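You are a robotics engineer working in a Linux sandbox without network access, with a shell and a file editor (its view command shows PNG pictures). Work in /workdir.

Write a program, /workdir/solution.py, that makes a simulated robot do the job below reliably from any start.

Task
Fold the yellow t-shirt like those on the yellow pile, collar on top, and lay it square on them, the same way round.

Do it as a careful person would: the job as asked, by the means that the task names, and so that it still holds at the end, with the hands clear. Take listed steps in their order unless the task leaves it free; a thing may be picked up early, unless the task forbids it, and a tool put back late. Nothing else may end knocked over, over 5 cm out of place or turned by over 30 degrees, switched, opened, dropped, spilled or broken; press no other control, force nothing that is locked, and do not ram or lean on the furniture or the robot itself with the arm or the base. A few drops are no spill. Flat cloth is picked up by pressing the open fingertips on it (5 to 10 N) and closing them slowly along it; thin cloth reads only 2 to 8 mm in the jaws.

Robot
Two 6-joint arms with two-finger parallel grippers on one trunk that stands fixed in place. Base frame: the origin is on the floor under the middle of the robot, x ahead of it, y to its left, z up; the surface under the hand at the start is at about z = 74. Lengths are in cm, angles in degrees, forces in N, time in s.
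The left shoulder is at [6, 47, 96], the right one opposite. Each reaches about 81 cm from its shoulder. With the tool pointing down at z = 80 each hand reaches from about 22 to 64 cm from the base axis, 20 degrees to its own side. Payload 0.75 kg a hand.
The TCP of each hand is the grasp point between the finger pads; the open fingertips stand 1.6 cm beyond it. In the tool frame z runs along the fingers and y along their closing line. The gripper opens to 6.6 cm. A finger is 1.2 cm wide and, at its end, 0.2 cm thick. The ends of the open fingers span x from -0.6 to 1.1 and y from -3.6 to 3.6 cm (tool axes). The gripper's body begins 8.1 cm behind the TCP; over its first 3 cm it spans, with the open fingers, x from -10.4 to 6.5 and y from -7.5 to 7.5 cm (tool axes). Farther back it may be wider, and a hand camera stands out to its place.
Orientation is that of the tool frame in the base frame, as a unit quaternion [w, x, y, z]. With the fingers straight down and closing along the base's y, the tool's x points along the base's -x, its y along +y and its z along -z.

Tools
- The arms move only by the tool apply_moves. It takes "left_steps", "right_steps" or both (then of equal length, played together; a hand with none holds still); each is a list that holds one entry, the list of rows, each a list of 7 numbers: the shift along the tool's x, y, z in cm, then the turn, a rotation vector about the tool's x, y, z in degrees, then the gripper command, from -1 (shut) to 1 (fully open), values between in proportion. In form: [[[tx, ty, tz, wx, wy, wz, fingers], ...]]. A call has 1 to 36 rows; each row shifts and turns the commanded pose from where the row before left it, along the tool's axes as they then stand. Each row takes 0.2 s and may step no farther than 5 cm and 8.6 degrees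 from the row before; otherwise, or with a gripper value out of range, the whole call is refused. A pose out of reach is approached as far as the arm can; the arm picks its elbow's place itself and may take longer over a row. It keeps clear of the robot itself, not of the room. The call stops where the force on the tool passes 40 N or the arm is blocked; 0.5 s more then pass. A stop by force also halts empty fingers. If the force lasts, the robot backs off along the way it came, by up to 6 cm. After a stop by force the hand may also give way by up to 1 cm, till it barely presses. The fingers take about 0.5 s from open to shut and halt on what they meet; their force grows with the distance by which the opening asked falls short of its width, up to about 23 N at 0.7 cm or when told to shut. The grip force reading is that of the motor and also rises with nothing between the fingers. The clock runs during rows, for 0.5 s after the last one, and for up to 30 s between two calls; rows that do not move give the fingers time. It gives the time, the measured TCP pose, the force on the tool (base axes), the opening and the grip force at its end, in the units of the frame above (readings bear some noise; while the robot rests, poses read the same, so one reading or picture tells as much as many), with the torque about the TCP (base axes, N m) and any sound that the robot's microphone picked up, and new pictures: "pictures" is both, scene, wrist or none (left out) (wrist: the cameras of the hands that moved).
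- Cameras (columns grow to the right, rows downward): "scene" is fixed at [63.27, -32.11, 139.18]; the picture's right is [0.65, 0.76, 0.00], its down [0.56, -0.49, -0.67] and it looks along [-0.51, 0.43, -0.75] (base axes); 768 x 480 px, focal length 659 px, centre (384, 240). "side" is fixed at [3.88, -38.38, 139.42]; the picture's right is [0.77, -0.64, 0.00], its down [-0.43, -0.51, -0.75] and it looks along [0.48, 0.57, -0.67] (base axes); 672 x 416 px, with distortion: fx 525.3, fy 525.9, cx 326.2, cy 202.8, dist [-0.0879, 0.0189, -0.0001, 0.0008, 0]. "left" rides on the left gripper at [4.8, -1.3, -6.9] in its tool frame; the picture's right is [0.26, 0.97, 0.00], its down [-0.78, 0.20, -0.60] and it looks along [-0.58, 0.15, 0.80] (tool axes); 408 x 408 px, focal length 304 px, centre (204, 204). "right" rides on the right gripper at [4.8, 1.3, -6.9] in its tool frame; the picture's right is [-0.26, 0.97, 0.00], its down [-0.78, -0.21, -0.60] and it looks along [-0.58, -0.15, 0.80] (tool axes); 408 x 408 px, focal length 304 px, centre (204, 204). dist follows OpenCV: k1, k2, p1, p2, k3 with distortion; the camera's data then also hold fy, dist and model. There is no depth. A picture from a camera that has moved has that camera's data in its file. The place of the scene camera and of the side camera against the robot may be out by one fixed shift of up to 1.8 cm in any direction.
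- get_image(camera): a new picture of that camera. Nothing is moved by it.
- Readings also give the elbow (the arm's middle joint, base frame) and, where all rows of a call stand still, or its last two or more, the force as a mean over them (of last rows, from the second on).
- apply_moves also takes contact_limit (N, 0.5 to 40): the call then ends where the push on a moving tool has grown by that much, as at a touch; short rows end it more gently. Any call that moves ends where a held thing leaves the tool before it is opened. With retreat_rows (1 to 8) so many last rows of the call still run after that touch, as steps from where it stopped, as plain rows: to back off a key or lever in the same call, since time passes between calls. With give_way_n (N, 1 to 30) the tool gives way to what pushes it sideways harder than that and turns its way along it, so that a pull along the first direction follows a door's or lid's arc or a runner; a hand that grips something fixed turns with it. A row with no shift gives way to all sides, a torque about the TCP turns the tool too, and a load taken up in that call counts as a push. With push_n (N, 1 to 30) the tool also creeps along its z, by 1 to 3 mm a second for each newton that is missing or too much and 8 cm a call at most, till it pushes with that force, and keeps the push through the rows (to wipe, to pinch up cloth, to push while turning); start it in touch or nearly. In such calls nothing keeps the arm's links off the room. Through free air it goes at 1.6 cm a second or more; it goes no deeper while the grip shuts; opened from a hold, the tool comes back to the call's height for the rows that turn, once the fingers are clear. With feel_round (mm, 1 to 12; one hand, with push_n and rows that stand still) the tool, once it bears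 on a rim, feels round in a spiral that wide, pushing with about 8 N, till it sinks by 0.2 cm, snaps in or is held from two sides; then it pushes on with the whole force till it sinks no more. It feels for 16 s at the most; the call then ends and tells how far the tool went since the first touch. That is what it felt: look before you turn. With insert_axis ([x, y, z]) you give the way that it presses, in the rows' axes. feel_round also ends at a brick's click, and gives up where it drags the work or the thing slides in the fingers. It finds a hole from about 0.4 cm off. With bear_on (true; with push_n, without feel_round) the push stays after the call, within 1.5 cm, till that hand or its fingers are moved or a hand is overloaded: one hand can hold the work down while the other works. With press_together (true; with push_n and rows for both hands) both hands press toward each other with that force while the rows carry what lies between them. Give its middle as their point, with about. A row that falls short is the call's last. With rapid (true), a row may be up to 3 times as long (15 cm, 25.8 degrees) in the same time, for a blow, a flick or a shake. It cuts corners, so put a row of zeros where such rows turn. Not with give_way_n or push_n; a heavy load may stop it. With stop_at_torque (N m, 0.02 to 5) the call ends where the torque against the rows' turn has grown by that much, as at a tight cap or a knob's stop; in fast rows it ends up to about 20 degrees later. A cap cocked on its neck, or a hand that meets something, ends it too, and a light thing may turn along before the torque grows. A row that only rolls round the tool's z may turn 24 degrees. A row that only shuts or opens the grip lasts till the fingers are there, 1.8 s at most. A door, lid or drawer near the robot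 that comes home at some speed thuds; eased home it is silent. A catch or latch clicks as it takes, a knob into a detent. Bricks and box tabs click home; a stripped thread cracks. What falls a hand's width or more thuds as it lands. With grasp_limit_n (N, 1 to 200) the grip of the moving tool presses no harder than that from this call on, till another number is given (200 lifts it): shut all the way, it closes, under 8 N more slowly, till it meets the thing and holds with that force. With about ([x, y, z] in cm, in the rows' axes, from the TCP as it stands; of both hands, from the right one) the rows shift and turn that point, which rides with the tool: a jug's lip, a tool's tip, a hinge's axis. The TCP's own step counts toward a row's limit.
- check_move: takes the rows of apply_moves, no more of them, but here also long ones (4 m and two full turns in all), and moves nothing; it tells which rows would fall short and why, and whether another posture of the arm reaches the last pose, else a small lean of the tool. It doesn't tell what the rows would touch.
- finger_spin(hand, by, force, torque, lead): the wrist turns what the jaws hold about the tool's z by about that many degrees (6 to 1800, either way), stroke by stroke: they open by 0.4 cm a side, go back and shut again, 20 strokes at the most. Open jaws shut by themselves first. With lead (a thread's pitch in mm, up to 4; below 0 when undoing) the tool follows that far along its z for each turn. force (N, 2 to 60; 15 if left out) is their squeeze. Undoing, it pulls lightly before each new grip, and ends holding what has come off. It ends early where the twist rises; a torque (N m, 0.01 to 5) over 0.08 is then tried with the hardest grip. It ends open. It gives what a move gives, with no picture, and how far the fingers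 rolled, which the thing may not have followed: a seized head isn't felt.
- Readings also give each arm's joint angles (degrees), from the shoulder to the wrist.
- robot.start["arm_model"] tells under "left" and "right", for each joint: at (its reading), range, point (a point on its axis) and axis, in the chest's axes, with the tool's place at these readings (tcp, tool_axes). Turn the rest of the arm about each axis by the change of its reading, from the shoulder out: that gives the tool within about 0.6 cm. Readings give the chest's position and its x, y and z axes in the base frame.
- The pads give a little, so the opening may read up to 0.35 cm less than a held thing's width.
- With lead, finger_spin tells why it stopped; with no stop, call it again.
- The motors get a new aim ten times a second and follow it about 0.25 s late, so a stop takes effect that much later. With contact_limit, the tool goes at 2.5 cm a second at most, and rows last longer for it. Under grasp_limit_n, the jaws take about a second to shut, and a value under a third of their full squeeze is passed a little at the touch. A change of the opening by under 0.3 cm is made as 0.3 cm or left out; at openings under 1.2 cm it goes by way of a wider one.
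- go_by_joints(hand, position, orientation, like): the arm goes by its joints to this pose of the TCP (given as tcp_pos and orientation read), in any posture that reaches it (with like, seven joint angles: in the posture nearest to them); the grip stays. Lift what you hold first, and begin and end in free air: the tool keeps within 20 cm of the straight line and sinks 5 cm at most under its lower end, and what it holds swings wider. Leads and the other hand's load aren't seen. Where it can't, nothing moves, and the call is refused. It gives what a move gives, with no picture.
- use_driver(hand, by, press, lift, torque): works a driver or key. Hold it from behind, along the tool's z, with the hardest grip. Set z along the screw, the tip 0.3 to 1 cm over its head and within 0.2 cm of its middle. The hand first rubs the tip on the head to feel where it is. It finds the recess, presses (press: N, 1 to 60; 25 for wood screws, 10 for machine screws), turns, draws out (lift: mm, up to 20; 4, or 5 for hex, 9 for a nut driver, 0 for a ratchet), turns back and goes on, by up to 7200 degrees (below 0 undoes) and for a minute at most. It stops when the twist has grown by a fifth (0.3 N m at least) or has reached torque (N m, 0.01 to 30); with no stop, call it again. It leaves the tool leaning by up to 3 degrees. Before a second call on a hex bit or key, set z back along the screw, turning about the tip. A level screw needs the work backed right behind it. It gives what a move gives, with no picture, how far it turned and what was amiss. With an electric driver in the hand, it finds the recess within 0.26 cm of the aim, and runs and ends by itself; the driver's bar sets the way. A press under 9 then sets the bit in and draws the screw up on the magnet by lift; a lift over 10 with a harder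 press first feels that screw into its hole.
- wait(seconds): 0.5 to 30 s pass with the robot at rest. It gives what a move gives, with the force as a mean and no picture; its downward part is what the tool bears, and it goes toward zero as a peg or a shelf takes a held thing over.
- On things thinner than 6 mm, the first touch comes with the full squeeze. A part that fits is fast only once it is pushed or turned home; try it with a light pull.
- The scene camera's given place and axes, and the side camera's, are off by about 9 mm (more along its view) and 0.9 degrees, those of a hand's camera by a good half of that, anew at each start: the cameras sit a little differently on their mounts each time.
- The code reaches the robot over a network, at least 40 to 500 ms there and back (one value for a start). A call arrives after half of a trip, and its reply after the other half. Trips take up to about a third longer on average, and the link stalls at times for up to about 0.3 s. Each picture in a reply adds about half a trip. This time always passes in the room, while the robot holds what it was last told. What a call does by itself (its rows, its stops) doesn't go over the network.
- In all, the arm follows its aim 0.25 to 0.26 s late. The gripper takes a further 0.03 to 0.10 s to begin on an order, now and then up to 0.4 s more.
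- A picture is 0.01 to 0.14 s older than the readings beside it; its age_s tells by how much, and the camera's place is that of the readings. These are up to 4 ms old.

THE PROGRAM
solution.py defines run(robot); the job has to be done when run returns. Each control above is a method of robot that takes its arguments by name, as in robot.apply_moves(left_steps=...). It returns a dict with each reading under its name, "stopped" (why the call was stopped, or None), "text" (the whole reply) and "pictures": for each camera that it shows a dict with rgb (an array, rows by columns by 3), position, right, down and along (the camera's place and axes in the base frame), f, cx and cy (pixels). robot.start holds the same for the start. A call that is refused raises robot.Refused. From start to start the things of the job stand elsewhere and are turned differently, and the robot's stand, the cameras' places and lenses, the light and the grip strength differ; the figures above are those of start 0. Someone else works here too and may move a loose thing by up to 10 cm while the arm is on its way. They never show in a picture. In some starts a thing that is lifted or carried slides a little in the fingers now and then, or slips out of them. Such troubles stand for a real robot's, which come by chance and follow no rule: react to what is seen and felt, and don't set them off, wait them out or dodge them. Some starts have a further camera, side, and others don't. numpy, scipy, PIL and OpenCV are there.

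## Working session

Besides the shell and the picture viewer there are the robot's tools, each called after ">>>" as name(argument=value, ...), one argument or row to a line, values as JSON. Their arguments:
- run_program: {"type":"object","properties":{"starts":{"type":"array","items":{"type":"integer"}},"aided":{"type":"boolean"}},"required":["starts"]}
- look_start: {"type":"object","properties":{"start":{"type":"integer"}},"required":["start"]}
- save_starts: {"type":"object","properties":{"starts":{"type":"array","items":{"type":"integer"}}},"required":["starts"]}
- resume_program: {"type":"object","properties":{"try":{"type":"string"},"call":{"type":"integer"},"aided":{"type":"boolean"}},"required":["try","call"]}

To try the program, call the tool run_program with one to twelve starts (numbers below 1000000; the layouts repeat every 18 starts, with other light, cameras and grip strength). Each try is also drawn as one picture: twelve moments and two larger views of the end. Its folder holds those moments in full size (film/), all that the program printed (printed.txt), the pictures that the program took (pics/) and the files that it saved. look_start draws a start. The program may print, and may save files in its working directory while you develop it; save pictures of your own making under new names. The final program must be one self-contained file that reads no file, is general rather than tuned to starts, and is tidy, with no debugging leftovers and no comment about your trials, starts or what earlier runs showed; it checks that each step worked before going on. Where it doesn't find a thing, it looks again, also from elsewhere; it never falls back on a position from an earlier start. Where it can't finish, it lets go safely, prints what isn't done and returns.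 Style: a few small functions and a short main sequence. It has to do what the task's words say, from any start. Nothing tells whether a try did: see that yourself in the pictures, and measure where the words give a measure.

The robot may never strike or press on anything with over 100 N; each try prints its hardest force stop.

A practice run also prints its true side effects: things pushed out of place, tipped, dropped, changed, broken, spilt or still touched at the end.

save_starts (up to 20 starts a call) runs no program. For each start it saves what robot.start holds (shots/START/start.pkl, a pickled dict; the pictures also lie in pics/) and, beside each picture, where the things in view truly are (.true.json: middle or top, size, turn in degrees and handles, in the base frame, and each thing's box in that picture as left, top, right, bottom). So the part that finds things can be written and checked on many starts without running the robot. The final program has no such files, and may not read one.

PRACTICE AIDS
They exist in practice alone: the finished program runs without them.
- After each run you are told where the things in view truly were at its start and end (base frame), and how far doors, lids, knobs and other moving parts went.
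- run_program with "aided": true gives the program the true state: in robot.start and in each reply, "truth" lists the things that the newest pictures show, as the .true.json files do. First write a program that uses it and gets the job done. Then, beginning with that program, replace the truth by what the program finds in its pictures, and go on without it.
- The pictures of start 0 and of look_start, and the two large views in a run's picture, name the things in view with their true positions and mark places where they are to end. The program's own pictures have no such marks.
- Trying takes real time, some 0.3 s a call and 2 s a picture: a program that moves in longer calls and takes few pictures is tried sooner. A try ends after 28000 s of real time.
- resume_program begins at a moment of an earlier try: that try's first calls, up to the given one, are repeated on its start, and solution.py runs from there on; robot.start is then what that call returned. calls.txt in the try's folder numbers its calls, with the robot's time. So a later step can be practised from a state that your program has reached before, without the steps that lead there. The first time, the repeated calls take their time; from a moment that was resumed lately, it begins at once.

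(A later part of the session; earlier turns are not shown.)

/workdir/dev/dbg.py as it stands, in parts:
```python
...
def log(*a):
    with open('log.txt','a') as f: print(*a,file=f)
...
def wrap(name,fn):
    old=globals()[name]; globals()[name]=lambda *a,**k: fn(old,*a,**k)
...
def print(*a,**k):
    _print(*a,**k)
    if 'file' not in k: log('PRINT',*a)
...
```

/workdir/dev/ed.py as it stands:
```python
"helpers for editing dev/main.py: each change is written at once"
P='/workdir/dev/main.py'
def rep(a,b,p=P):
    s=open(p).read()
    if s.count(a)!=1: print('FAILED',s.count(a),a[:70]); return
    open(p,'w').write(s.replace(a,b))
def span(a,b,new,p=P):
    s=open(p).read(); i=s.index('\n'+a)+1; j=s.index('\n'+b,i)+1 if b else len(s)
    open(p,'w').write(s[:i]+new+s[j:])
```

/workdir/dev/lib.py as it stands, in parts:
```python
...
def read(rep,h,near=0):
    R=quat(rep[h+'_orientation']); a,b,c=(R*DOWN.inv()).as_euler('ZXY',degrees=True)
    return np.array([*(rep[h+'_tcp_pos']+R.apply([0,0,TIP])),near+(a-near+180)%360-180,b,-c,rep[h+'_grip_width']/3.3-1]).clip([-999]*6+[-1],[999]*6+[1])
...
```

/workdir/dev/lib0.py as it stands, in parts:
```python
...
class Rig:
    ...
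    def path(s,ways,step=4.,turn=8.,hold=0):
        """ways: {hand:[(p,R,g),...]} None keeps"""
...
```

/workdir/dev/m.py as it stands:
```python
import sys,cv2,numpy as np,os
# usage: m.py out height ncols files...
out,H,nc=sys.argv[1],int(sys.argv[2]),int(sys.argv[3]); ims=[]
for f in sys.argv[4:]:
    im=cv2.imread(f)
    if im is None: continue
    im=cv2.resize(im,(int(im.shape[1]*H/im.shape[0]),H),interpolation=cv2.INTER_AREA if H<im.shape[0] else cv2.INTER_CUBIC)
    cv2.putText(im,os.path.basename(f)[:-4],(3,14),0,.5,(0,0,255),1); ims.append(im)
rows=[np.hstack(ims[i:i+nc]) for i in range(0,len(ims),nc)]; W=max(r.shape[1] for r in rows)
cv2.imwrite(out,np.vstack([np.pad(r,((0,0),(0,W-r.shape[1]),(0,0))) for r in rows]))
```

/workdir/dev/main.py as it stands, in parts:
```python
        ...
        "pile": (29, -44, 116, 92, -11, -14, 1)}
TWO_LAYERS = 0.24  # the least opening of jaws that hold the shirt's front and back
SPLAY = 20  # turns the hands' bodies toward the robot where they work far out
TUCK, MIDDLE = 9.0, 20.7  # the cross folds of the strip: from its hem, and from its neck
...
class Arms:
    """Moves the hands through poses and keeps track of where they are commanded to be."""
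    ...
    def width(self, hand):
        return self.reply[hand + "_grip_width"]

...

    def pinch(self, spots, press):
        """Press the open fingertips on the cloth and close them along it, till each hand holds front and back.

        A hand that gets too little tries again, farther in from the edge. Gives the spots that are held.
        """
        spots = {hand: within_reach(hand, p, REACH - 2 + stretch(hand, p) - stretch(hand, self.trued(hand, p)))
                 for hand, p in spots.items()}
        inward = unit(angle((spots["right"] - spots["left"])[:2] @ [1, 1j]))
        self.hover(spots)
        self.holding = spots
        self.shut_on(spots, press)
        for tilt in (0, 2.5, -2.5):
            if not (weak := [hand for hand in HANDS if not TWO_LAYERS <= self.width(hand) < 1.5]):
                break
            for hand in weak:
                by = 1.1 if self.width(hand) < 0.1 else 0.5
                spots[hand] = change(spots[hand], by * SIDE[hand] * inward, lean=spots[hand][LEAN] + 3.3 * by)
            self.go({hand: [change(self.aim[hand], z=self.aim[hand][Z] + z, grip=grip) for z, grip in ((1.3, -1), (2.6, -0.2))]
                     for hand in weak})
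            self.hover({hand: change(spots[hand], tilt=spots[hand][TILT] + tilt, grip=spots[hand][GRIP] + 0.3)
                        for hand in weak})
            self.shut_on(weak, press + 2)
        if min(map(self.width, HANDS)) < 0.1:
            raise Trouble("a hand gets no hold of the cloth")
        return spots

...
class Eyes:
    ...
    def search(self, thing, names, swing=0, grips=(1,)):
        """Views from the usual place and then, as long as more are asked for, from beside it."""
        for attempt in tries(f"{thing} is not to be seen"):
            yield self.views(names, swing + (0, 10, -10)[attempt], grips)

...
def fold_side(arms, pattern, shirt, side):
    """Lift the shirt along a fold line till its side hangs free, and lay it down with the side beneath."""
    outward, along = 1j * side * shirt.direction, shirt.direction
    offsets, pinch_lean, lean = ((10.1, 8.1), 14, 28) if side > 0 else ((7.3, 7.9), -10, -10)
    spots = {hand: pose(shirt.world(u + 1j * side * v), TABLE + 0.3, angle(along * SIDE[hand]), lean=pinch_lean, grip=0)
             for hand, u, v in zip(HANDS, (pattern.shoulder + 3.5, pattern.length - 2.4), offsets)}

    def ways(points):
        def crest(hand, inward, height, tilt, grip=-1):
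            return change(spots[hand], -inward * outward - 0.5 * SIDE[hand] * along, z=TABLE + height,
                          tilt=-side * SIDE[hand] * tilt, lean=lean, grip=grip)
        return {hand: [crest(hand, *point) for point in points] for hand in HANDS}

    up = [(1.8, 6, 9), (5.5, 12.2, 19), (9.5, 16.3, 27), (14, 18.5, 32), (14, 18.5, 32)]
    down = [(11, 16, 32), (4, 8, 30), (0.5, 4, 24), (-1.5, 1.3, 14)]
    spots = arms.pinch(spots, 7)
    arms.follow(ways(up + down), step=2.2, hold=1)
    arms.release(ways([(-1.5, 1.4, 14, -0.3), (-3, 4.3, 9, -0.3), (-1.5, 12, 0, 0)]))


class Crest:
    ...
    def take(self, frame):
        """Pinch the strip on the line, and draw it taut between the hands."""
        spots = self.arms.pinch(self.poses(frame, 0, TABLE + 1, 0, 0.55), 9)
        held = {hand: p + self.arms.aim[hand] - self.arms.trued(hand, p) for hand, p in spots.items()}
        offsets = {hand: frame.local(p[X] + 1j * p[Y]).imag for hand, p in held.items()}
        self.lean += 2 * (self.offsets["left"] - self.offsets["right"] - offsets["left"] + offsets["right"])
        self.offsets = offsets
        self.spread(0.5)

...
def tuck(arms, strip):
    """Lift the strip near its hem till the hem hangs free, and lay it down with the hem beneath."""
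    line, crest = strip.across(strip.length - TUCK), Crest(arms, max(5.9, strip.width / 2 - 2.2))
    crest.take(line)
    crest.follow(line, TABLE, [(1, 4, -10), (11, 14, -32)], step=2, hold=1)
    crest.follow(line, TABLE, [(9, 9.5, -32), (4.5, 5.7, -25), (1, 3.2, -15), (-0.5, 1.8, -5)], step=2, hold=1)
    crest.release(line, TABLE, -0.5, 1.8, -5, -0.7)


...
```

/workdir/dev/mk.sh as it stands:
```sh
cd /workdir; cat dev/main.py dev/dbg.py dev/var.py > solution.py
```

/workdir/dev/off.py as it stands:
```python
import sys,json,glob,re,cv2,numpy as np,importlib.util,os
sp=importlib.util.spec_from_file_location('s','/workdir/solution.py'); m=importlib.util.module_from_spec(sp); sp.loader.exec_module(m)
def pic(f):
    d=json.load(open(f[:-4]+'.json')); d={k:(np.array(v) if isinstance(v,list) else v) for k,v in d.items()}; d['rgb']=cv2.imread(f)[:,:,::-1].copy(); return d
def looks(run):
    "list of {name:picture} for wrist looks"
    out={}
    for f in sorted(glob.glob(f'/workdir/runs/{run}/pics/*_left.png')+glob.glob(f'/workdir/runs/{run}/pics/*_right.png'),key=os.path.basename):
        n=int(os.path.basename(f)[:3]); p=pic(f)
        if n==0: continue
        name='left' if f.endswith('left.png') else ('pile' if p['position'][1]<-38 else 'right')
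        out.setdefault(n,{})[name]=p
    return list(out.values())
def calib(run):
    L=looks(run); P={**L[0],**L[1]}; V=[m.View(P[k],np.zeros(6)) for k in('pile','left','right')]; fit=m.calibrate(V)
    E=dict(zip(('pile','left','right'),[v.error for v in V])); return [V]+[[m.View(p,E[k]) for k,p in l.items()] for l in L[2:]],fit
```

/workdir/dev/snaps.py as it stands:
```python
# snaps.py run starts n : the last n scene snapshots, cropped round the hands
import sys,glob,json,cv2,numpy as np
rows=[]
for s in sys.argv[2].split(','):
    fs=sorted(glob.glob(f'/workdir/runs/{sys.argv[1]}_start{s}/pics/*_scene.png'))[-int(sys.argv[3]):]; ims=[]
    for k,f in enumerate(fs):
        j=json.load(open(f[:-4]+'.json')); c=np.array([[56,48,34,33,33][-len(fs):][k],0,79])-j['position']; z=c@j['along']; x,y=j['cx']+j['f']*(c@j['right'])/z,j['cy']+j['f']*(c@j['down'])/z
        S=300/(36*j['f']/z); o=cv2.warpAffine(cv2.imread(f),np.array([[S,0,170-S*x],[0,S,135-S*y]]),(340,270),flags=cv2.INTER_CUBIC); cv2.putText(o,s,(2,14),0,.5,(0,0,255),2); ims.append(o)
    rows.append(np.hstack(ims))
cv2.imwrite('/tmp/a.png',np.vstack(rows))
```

View /tmp/a.png

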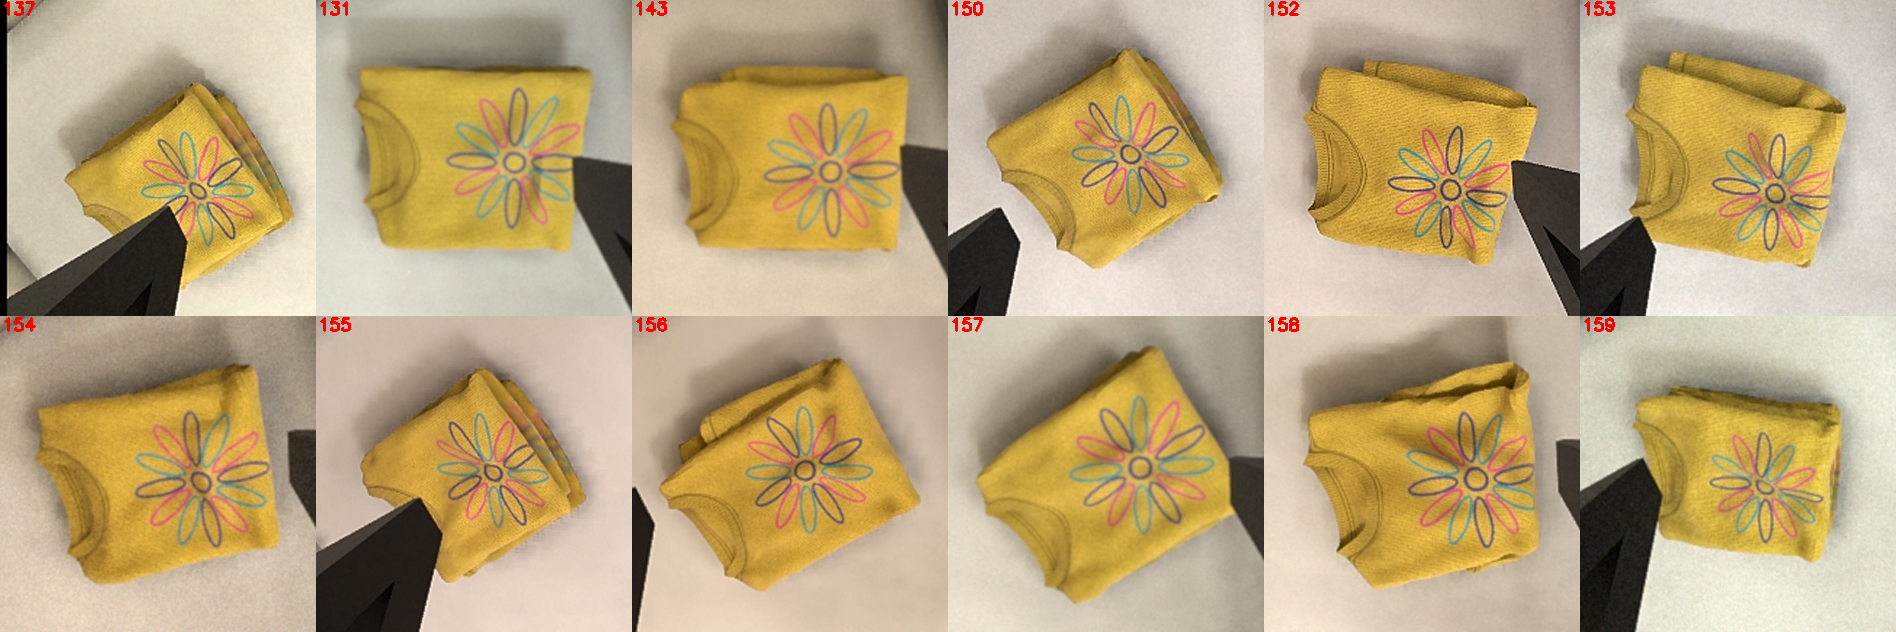

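```bash
cd /workdir && python3 dev/rolled.py 038; grep -h "PINCH\|STRIP" runs/038_start158/log.txt | tr '\n' ';'; sed -i 's/\[56,48,34,33,33\]/[56,48,34,33,33,33]/' dev/snaps.py; python3 dev/snaps.py 038 158 6; cp /tmp/a.png /tmp/b.png; cd runs/038_start158/pics; python3 /workdir/dev/m.py /tmp/c.png 340 6 $(ls *_scene.png | tail -6 | sed s/scene/right/); python3 -c "
import cv2,numpy as np
a,b=cv2.imread('/tmp/b.png'),cv2.imread('/tmp/c.png'); cv2.imwrite('/tmp/a.png',np.vstack([a,b[:,:a.shape[1]]]))"
```

```text
run start | pre u v | L: u v z | R: u v z | tuckfold top pinch L | end L R top
[[ 38.  156.   41.6   2.5  28.5   3.7  74.2  27.8  -1.3  74.5  33.2  77.8  21.9  29.8  -8.5  -6.5  81.5]
 [ 38.  154.   41.9   0.   24.1   1.5  74.5  25.3  -4.4  74.7  32.6  76.8  20.6  29.4  -6.7  -7.5  81.8]
 [ 38.  131.   41.7   4.2  24.5   3.6  74.4  25.5  -2.   74.4  32.4  76.9  20.5  29.7  -6.   -6.3  81.4]
 [ 38.  155.   42.   -1.1  22.9   2.   74.2  23.   -4.4  74.4  32.   77.2  20.1  28.8  -5.9  -5.6  81.6]
 [ 38.  159.   41.4   2.1  24.8   1.2  74.7  25.7  -1.5  74.3  32.9  77.   20.9  29.3  -5.  -10.1  81.6]
 [ 38.  158.   42.    0.1  28.8   3.4  74.2  31.9  -1.   74.7  33.3  78.4  20.4  31.4  -4.4  -5.8  83.1]
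 [ 38.  157.   42.5  -0.1  28.    1.3  74.2  27.1  -5.7  74.7  32.7  78.1  20.6  31.6  -4.1  -9.6  81.5]
 [ 38.  143.   41.8   0.5  24.2   1.2  74.2  25.5  -4.5  74.5  32.9  76.9  20.6  29.1  -3.6  -8.2  81.6]
 [ 38.  137.   41.8  -0.5  25.5   4.2  74.2  22.5  -4.6  74.3  31.9  77.5  20.2  28.6  -2.7  -6.3  81.6]
 [ 38.  150.   42.8   1.6  24.3   3.9  74.2  23.7  -6.1  74.9  32.3  77.5  20.7  28.8  -2.6  -2.8  81.8]
 [ 38.  152.   42.7   1.1  23.4   4.2  74.2  25.4  -6.   74.7  32.4  77.   21.   31.   -1.7  -5.   81.8]
 [ 38.  153.   42.2   0.8  22.4   2.   74.3  24.2  -7.1  74.5  31.8  76.8  20.7  31.7  -1.1  -3.3  81.9]]
PINCH {'l': 0.58, 'r': 0.67};PINCH {'l': 0.32, 'r': 0.58};STRIP 45.0+22.0j 90.0 L 43.3 w 15.8;STRIP 69.2+0.3j -0.8 L 42.5 w 15.8;STRIP 79.3+0.6j 1.4 L 41.8 w 15.8;PINCH {'l': 0.77, 'r': 0.64};STRIP 77.8-0.4j -2.6 L 34.4 w 15.7;STRIP 77.6-0.3j -2.4 L 31.4 w 15.5;PINCH {'l': 0.67, 'r': 0.67};
```

View /tmp/a.png

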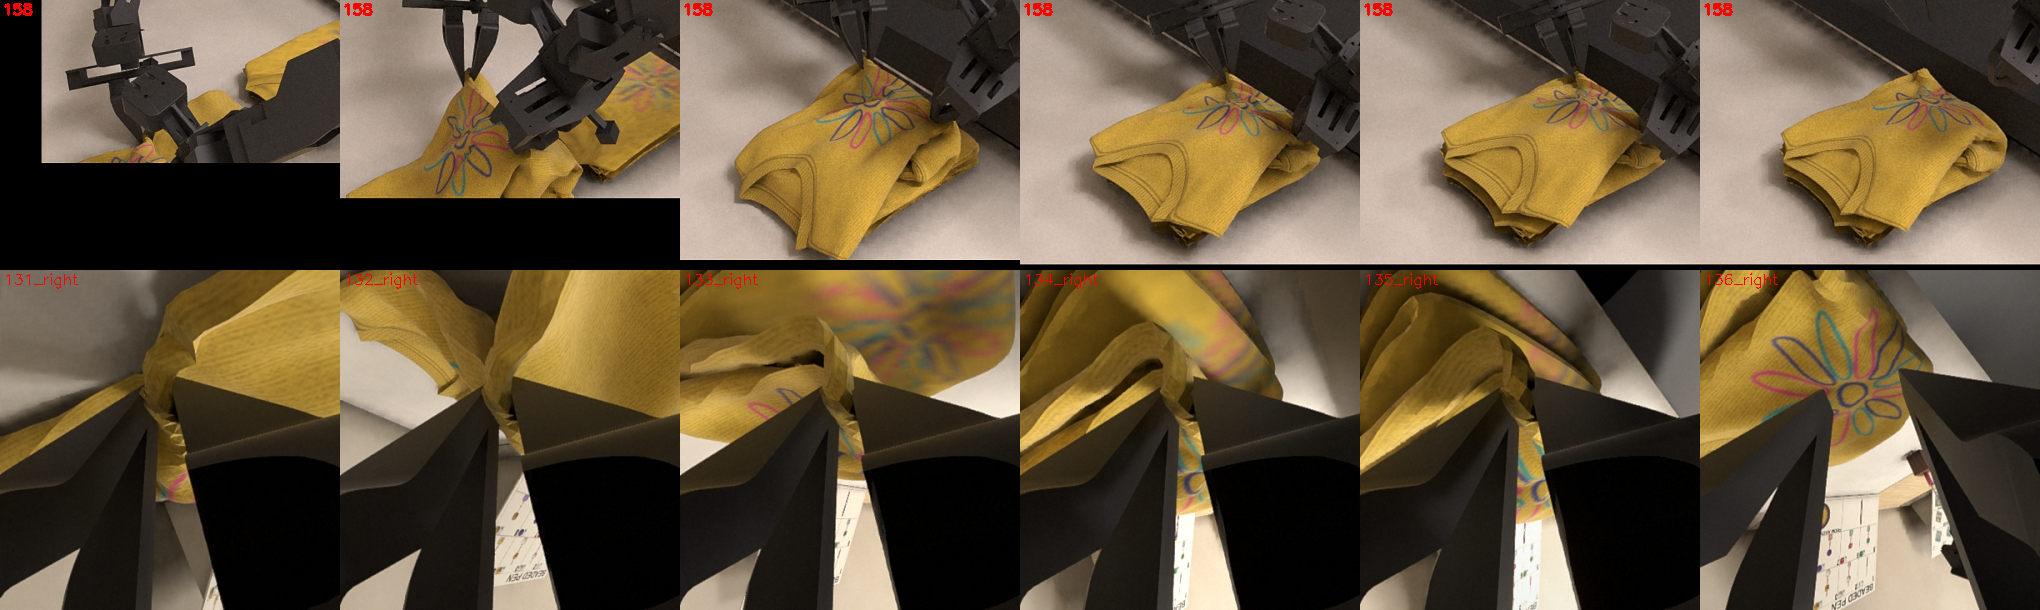

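```bash
cd /workdir && cat > dev/tucks.py <<'EOF'
import re,glob,sys,numpy as np
np.set_printoptions(precision=1,suppress=True,linewidth=200)
def arr(s): return [np.array(x.split(),float) for x in re.findall(r'\[([^\]]*)\]',s)]
C=lambda p:complex(*p[:2]); U=lambda a:np.exp(1j*np.radians(a)); R=[]
for run in sys.argv[1].split(','):
  for f in glob.glob(f'/workdir/runs/{run}_start*/log.txt'):
    L=open(f).read().split('\n'); i=[k for k,l in enumerate(L) if 'tuck_hem/tuck ' in l]; j=[k for k,l in enumerate(L) if 'drag_onto' in l]
    if len(i)!=4 or not j: continue
    def neck(ls): return [n for l in ls if l.startswith('LOOK') for n in eval(l[l.index('['):]) if n[0]=='neck']
    a0=neck(L[:i[0]])[-1]; a=neck(L[i[0]:])[0]; b=neck(L[j[0]:])[0]
    pin=[arr([l for l in L[:i[0]] if 'shut_on' in l and l.split()[3]==h][-1]) for h in 'lr']; pp=[x[0][:6]+x[1] for x in pin]
    ap=[arr(L[k]) for k in i[:2]]; z=[x[0][2]+x[1][2]-p[2] for x,p in zip(ap,pp)]; fw=np.mean([x[0][0]+x[1][0]-p[0] for x,p in zip(ap,pp)])
    w=[float(re.search(r' w ([\d.]+)',L[k])[1]) for k in i[:2]]
    R.append((int(run),int(re.search(r'start(\d+)',f)[1]),*[p[0]-h[0] for p,h in zip(pp,a0[3])],*z,fw,*np.multiply(w,10),*[a[1][0]-h[0] for h in a[3]],a[7],b[7]))
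R=np.array(R); R=R[R[:,9:11].mean(1).argsort()]; print('run start hangL hangR zL zR fw wL wR hemL hemR top endtop')
for r in R: print('%d %d'%tuple(r[:2]),*['%.1f'%x for x in r[2:]])
X=np.c_[R[:,2:4].mean(1),R[:,4:6].mean(1),R[:,6],R[:,7:9].mean(1),R[:,9:11].mean(1),R[:,11:]]; np.set_printoptions(precision=2); print(np.corrcoef(X.T)[4:])
EOF
python3 dev/tucks.py 034,035,037,038
```

```text
run start hangL hangR zL zR fw wL wR hemL hemR top endtop
35 117 10.7 9.6 10.4 10.1 9.5 4.3 3.5 20.0 22.3 7.6 10.6 77.4 82.5
35 118 10.8 9.4 9.7 10.4 9.7 7.0 6.5 21.8 21.7 9.4 10.1 77.0 82.7
34 96 11.4 9.1 10.1 10.0 9.7 6.5 6.0 21.4 23.3 7.9 11.1 77.6 82.4
34 101 10.7 9.7 10.0 10.2 9.4 6.5 6.0 22.8 22.4 8.1 8.2 77.0 81.8
37 150 11.3 8.9 9.8 9.9 9.3 6.9 4.6 22.5 23.3 8.1 11.3 77.4 81.5
38 155 9.8 10.0 9.9 10.4 9.6 7.1 4.0 22.9 23.1 8.1 8.5 77.2 81.6
35 115 10.0 10.4 10.5 10.5 9.4 4.6 6.6 22.8 23.3 8.1 10.5 77.4 81.8
35 112 11.0 9.1 9.3 9.7 9.6 7.0 6.5 22.5 23.6 8.1 10.4 77.0 81.9
38 153 10.5 9.6 10.5 10.4 9.6 5.1 5.4 22.5 24.0 7.7 11.5 76.8 81.9
34 106 11.6 8.6 9.0 10.8 9.5 7.8 6.2 23.4 23.2 7.1 9.2 78.0 82.2
35 116 11.0 9.1 10.0 9.3 9.5 7.0 4.3 22.6 24.1 7.3 10.3 77.4 82.2
37 137 10.7 8.8 9.7 10.4 9.4 6.6 4.5 23.3 23.8 7.1 10.7 78.0 82.2
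35 123 11.4 8.9 9.7 9.7 9.4 7.4 6.2 23.0 24.2 7.3 11.0 77.4 81.5
35 108 11.5 9.3 10.6 10.1 9.3 3.7 4.7 22.2 25.1 7.1 9.3 78.2 81.7
37 131 9.8 7.5 10.2 9.2 9.6 4.0 4.0 23.2 24.3 7.4 8.9 77.7 82.2
34 94 10.1 8.5 9.2 9.8 9.6 6.0 6.2 22.5 25.1 8.0 9.6 77.5 81.7
37 143 9.8 8.9 9.4 9.5 9.5 6.2 4.2 23.3 24.4 8.0 9.6 77.5 81.8
38 137 10.2 7.4 9.8 11.1 10.0 4.5 2.8 25.3 22.7 7.0 11.0 77.5 81.6
38 150 11.4 8.9 10.0 9.9 9.3 6.9 4.3 24.3 23.8 7.3 11.0 77.5 81.8
35 122 10.5 9.0 9.5 10.1 9.6 7.4 7.0 24.3 23.9 8.4 10.8 77.3 81.5
37 149 10.0 8.5 9.9 9.5 9.4 5.1 5.1 23.1 25.2 7.2 12.0 76.6 81.5
38 152 11.4 8.6 10.0 9.5 9.6 5.6 6.3 23.5 25.3 7.8 10.6 77.0 81.8
34 103 10.2 9.6 10.5 10.3 9.9 4.3 7.0 23.7 25.3 8.2 11.7 77.1 81.7
37 146 10.0 8.9 10.1 10.4 9.7 4.9 4.9 25.3 23.9 9.2 10.3 77.2 82.0
34 90 10.2 9.1 10.3 10.0 9.3 6.4 6.4 24.4 24.9 7.4 8.8 77.3 82.0
34 92 10.0 8.3 9.5 10.3 9.2 7.0 6.8 25.1 24.2 7.9 10.5 77.5 81.8
37 144 10.3 8.7 10.4 10.4 9.5 7.6 7.0 23.0 26.3 7.0 8.9 77.2 81.7
38 154 9.4 8.8 9.6 9.9 9.2 7.5 6.2 24.0 25.4 7.4 8.9 76.8 81.8
38 143 9.7 8.7 9.9 9.7 9.5 6.5 7.0 24.2 25.6 7.6 10.6 76.9 81.6
35 125 10.8 10.0 9.8 9.5 9.5 6.8 6.5 24.7 25.1 9.8 9.0 77.7 81.6
38 131 10.0 8.4 9.9 9.6 9.8 6.8 6.5 24.6 25.4 7.4 9.4 76.9 81.4
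37 126 9.9 8.4 10.2 9.7 9.2 4.4 6.1 24.0 26.0 8.1 10.3 77.2 81.9
38 159 9.4 8.1 9.7 9.3 9.4 7.1 6.8 24.8 25.7 7.7 9.9 77.0 81.6
34 91 10.4 9.5 9.6 9.7 9.5 6.0 5.2 24.9 25.9 7.7 8.3 77.6 81.7
37 151 10.0 7.9 9.8 11.0 9.2 2.0 2.9 27.0 24.3 8.3 9.9 78.2 82.0
37 148 10.0 8.9 9.5 9.8 9.4 6.5 5.1 25.9 26.0 9.2 9.2 77.4 81.7
35 111 11.3 8.5 9.6 9.5 9.5 6.8 7.8 25.3 27.2 7.3 11.1 77.4 81.6
37 147 10.4 8.3 9.4 9.3 9.6 6.7 5.1 25.6 27.0 7.0 9.5 77.8 81.9
35 113 10.7 9.1 9.7 9.3 9.5 5.3 6.5 28.5 24.7 7.8 10.7 78.7 81.4
35 120 10.3 8.5 10.0 9.3 9.3 7.1 7.0 26.1 27.2 8.6 9.7 77.2 82.1
34 93 9.6 8.4 9.1 9.1 9.4 4.0 6.6 27.7 26.7 8.0 8.5 77.5 82.0
38 157 10.5 8.0 9.5 9.8 9.3 6.2 6.6 27.9 27.3 8.1 11.2 78.1 81.5
38 156 9.8 8.2 9.5 9.6 9.6 6.7 4.3 28.1 27.8 8.4 8.6 77.8 81.5
37 145 10.3 9.6 9.7 9.8 9.4 6.2 7.1 30.2 27.7 9.1 10.6 78.1 82.5
34 98 10.3 8.6 9.9 9.7 9.1 7.4 6.1 32.7 26.9 8.2 10.8 78.4 81.6
38 158 10.0 6.4 9.4 9.9 9.4 6.1 3.5 28.6 31.9 7.2 11.2 78.4 83.1
[[-0.52 -0.43 -0.31  0.1   1.    0.12  0.01  0.51  0.  ]
 [ 0.17 -0.05  0.05  0.13  0.12  1.   -0.1  -0.02  0.05]
 [ 0.08  0.17  0.05 -0.04  0.01 -0.1   1.    0.01  0.05]
 [-0.07 -0.12 -0.26 -0.25  0.51 -0.02  0.01  1.    0.19]
 [-0.06  0.1   0.   -0.2   0.    0.05  0.05  0.19  1.  ]]
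```

```bash
cd /workdir && python3 - <<'EOF'
import re,glob,numpy as np
W=[]
for run in ('033','034','035','037','038'):
  for f in sorted(glob.glob(f'runs/{run}_start*/log.txt')):
    L=open(f).read().split('\n'); rows=[(k,l) for k,l in enumerate(L) if 'take/pinch/shut_on' in l and re.search(r' -1\. *\] off',l) and 'ERR' not in l]
    j=[k for k,l in enumerate(L) if 'tuck_hem/tuck ' in l]
    for k,l in rows:
        w=float(re.search(r' w ([\d.]+)',l)[1]); W.append(w)
        if w<.42: print(run,re.search(r'start(\d+)',f)[1],'tuck' if j and k<j[0] else 'drag',l.split()[3],w,end='; ')
print(); print(np.histogram(W,np.arange(0,1.1,.05))[0])
EOF
python3 dev/replay.py 038 158,157,156,155,153; python3 -c "
import cv2; a=cv2.imread('/tmp/a.png'); cv2.imwrite('/tmp/a.png',cv2.resize(a[:,480:1640],None,fx=.9,fy=.9))"
```

```text
033 72 tuck r 0.34; 033 72 drag r 0.41; 033 75 tuck l 0.31; 033 75 tuck r 0.28; 033 75 drag l 0.38; 033 75 drag r 0.34; 033 80 drag r 0.36; 033 82 tuck r 0.39; 033 82 drag r 0.35; 033 87 tuck r 0.22; 033 87 tuck r 0.24; 034 93 tuck l 0.0; 034 93 tuck l 0.4; 035 117 tuck r 0.38; 035 118 drag r 0.41; 037 131 drag l 0.23; 037 137 drag r 0.24; 037 151 tuck r 0.29; 038 137 tuck r 0.32; 038 137 drag r 0.21; 038 137 drag r 0.24; 038 159 drag r 0.31; 
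[ 1  0  0  0  6  2  6  4 17 11 14 11 26 63 39 31 11  2  0  0  0]
```

View /tmp/a.png

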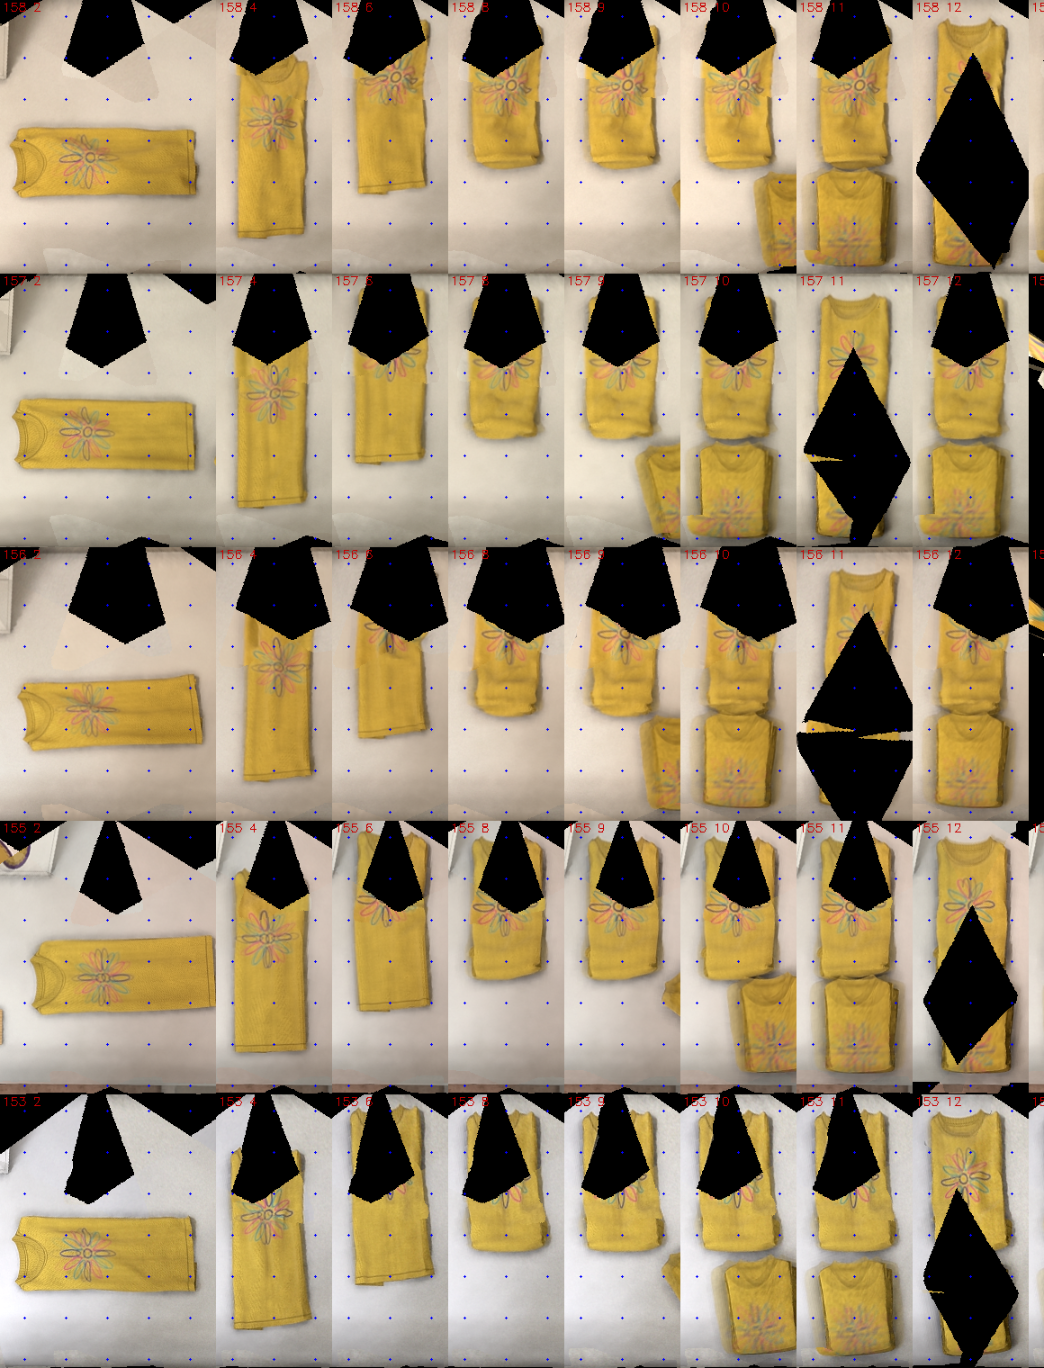

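```bash
cd /workdir && python3 - <<'EOF'
import sys; sys.path.insert(0,'/workdir/dev')
from ed import *
rep('''TWO_LAYERS = 0.24  # the least opening of jaws that hold the shirt's front and back
''','''TWO_LAYERS, FOUR_LAYERS = 0.24, 0.34  # the least opening of jaws that hold so many layers
''')
rep('''    def pinch(self, spots, press):
        """Press the open fingertips on the cloth and close them along it, till each hand holds front and back.
''','''    def pinch(self, spots, press, layers):
        """Press the open fingertips on the cloth and close them along it, till each hand holds all its layers.
''')
rep('if not TWO_LAYERS <= self.width(hand) < 1.5','if not layers <= self.width(hand) < 1.5')
rep('spots = arms.pinch(spots, 7)','spots = arms.pinch(spots, 7, TWO_LAYERS)')
rep('TABLE + 1, 0, 0.55), 9)','TABLE + 1, 0, 0.55), 9, FOUR_LAYERS)')
rep('[(1, 4, -10), (11, 14, -32)]','[(1, 4, -10), (11.3, 14.8, -32)]')
EOF
cat > dev/var.py <<'EOF'
VARIANTS=[{}]
def _send2(s,path,options,old=Arms.send):
    names=[f.name for f in traceback.extract_stack()]
    if 'drag_onto' in names and 'release' in names: options=dict(options,pictures='both')
    return old(s,path,options)
Arms.send=_send2
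def _near(old,arms,hand,pile):
    e=old(arms,hand,pile); log('EDGE',hand,round(e,1)); return e
wrap('near_end',_near)
EOF
sh dev/mk.sh && python3 dev/dry2.py 0 3 2>&1 | grep -v drag_onto | grep -v lay_on | tail; cp dev/main.py dev/main_039.py
```

```text
== 0 37.2 -45.5 33  32-17/-6(c9)  31-0/2(c6)
== 3 44.6 -45.1 -23  43-48/-16(c6)  41-33/30(c9)  32-9/11(c7)  32-0/-0(c6)
```

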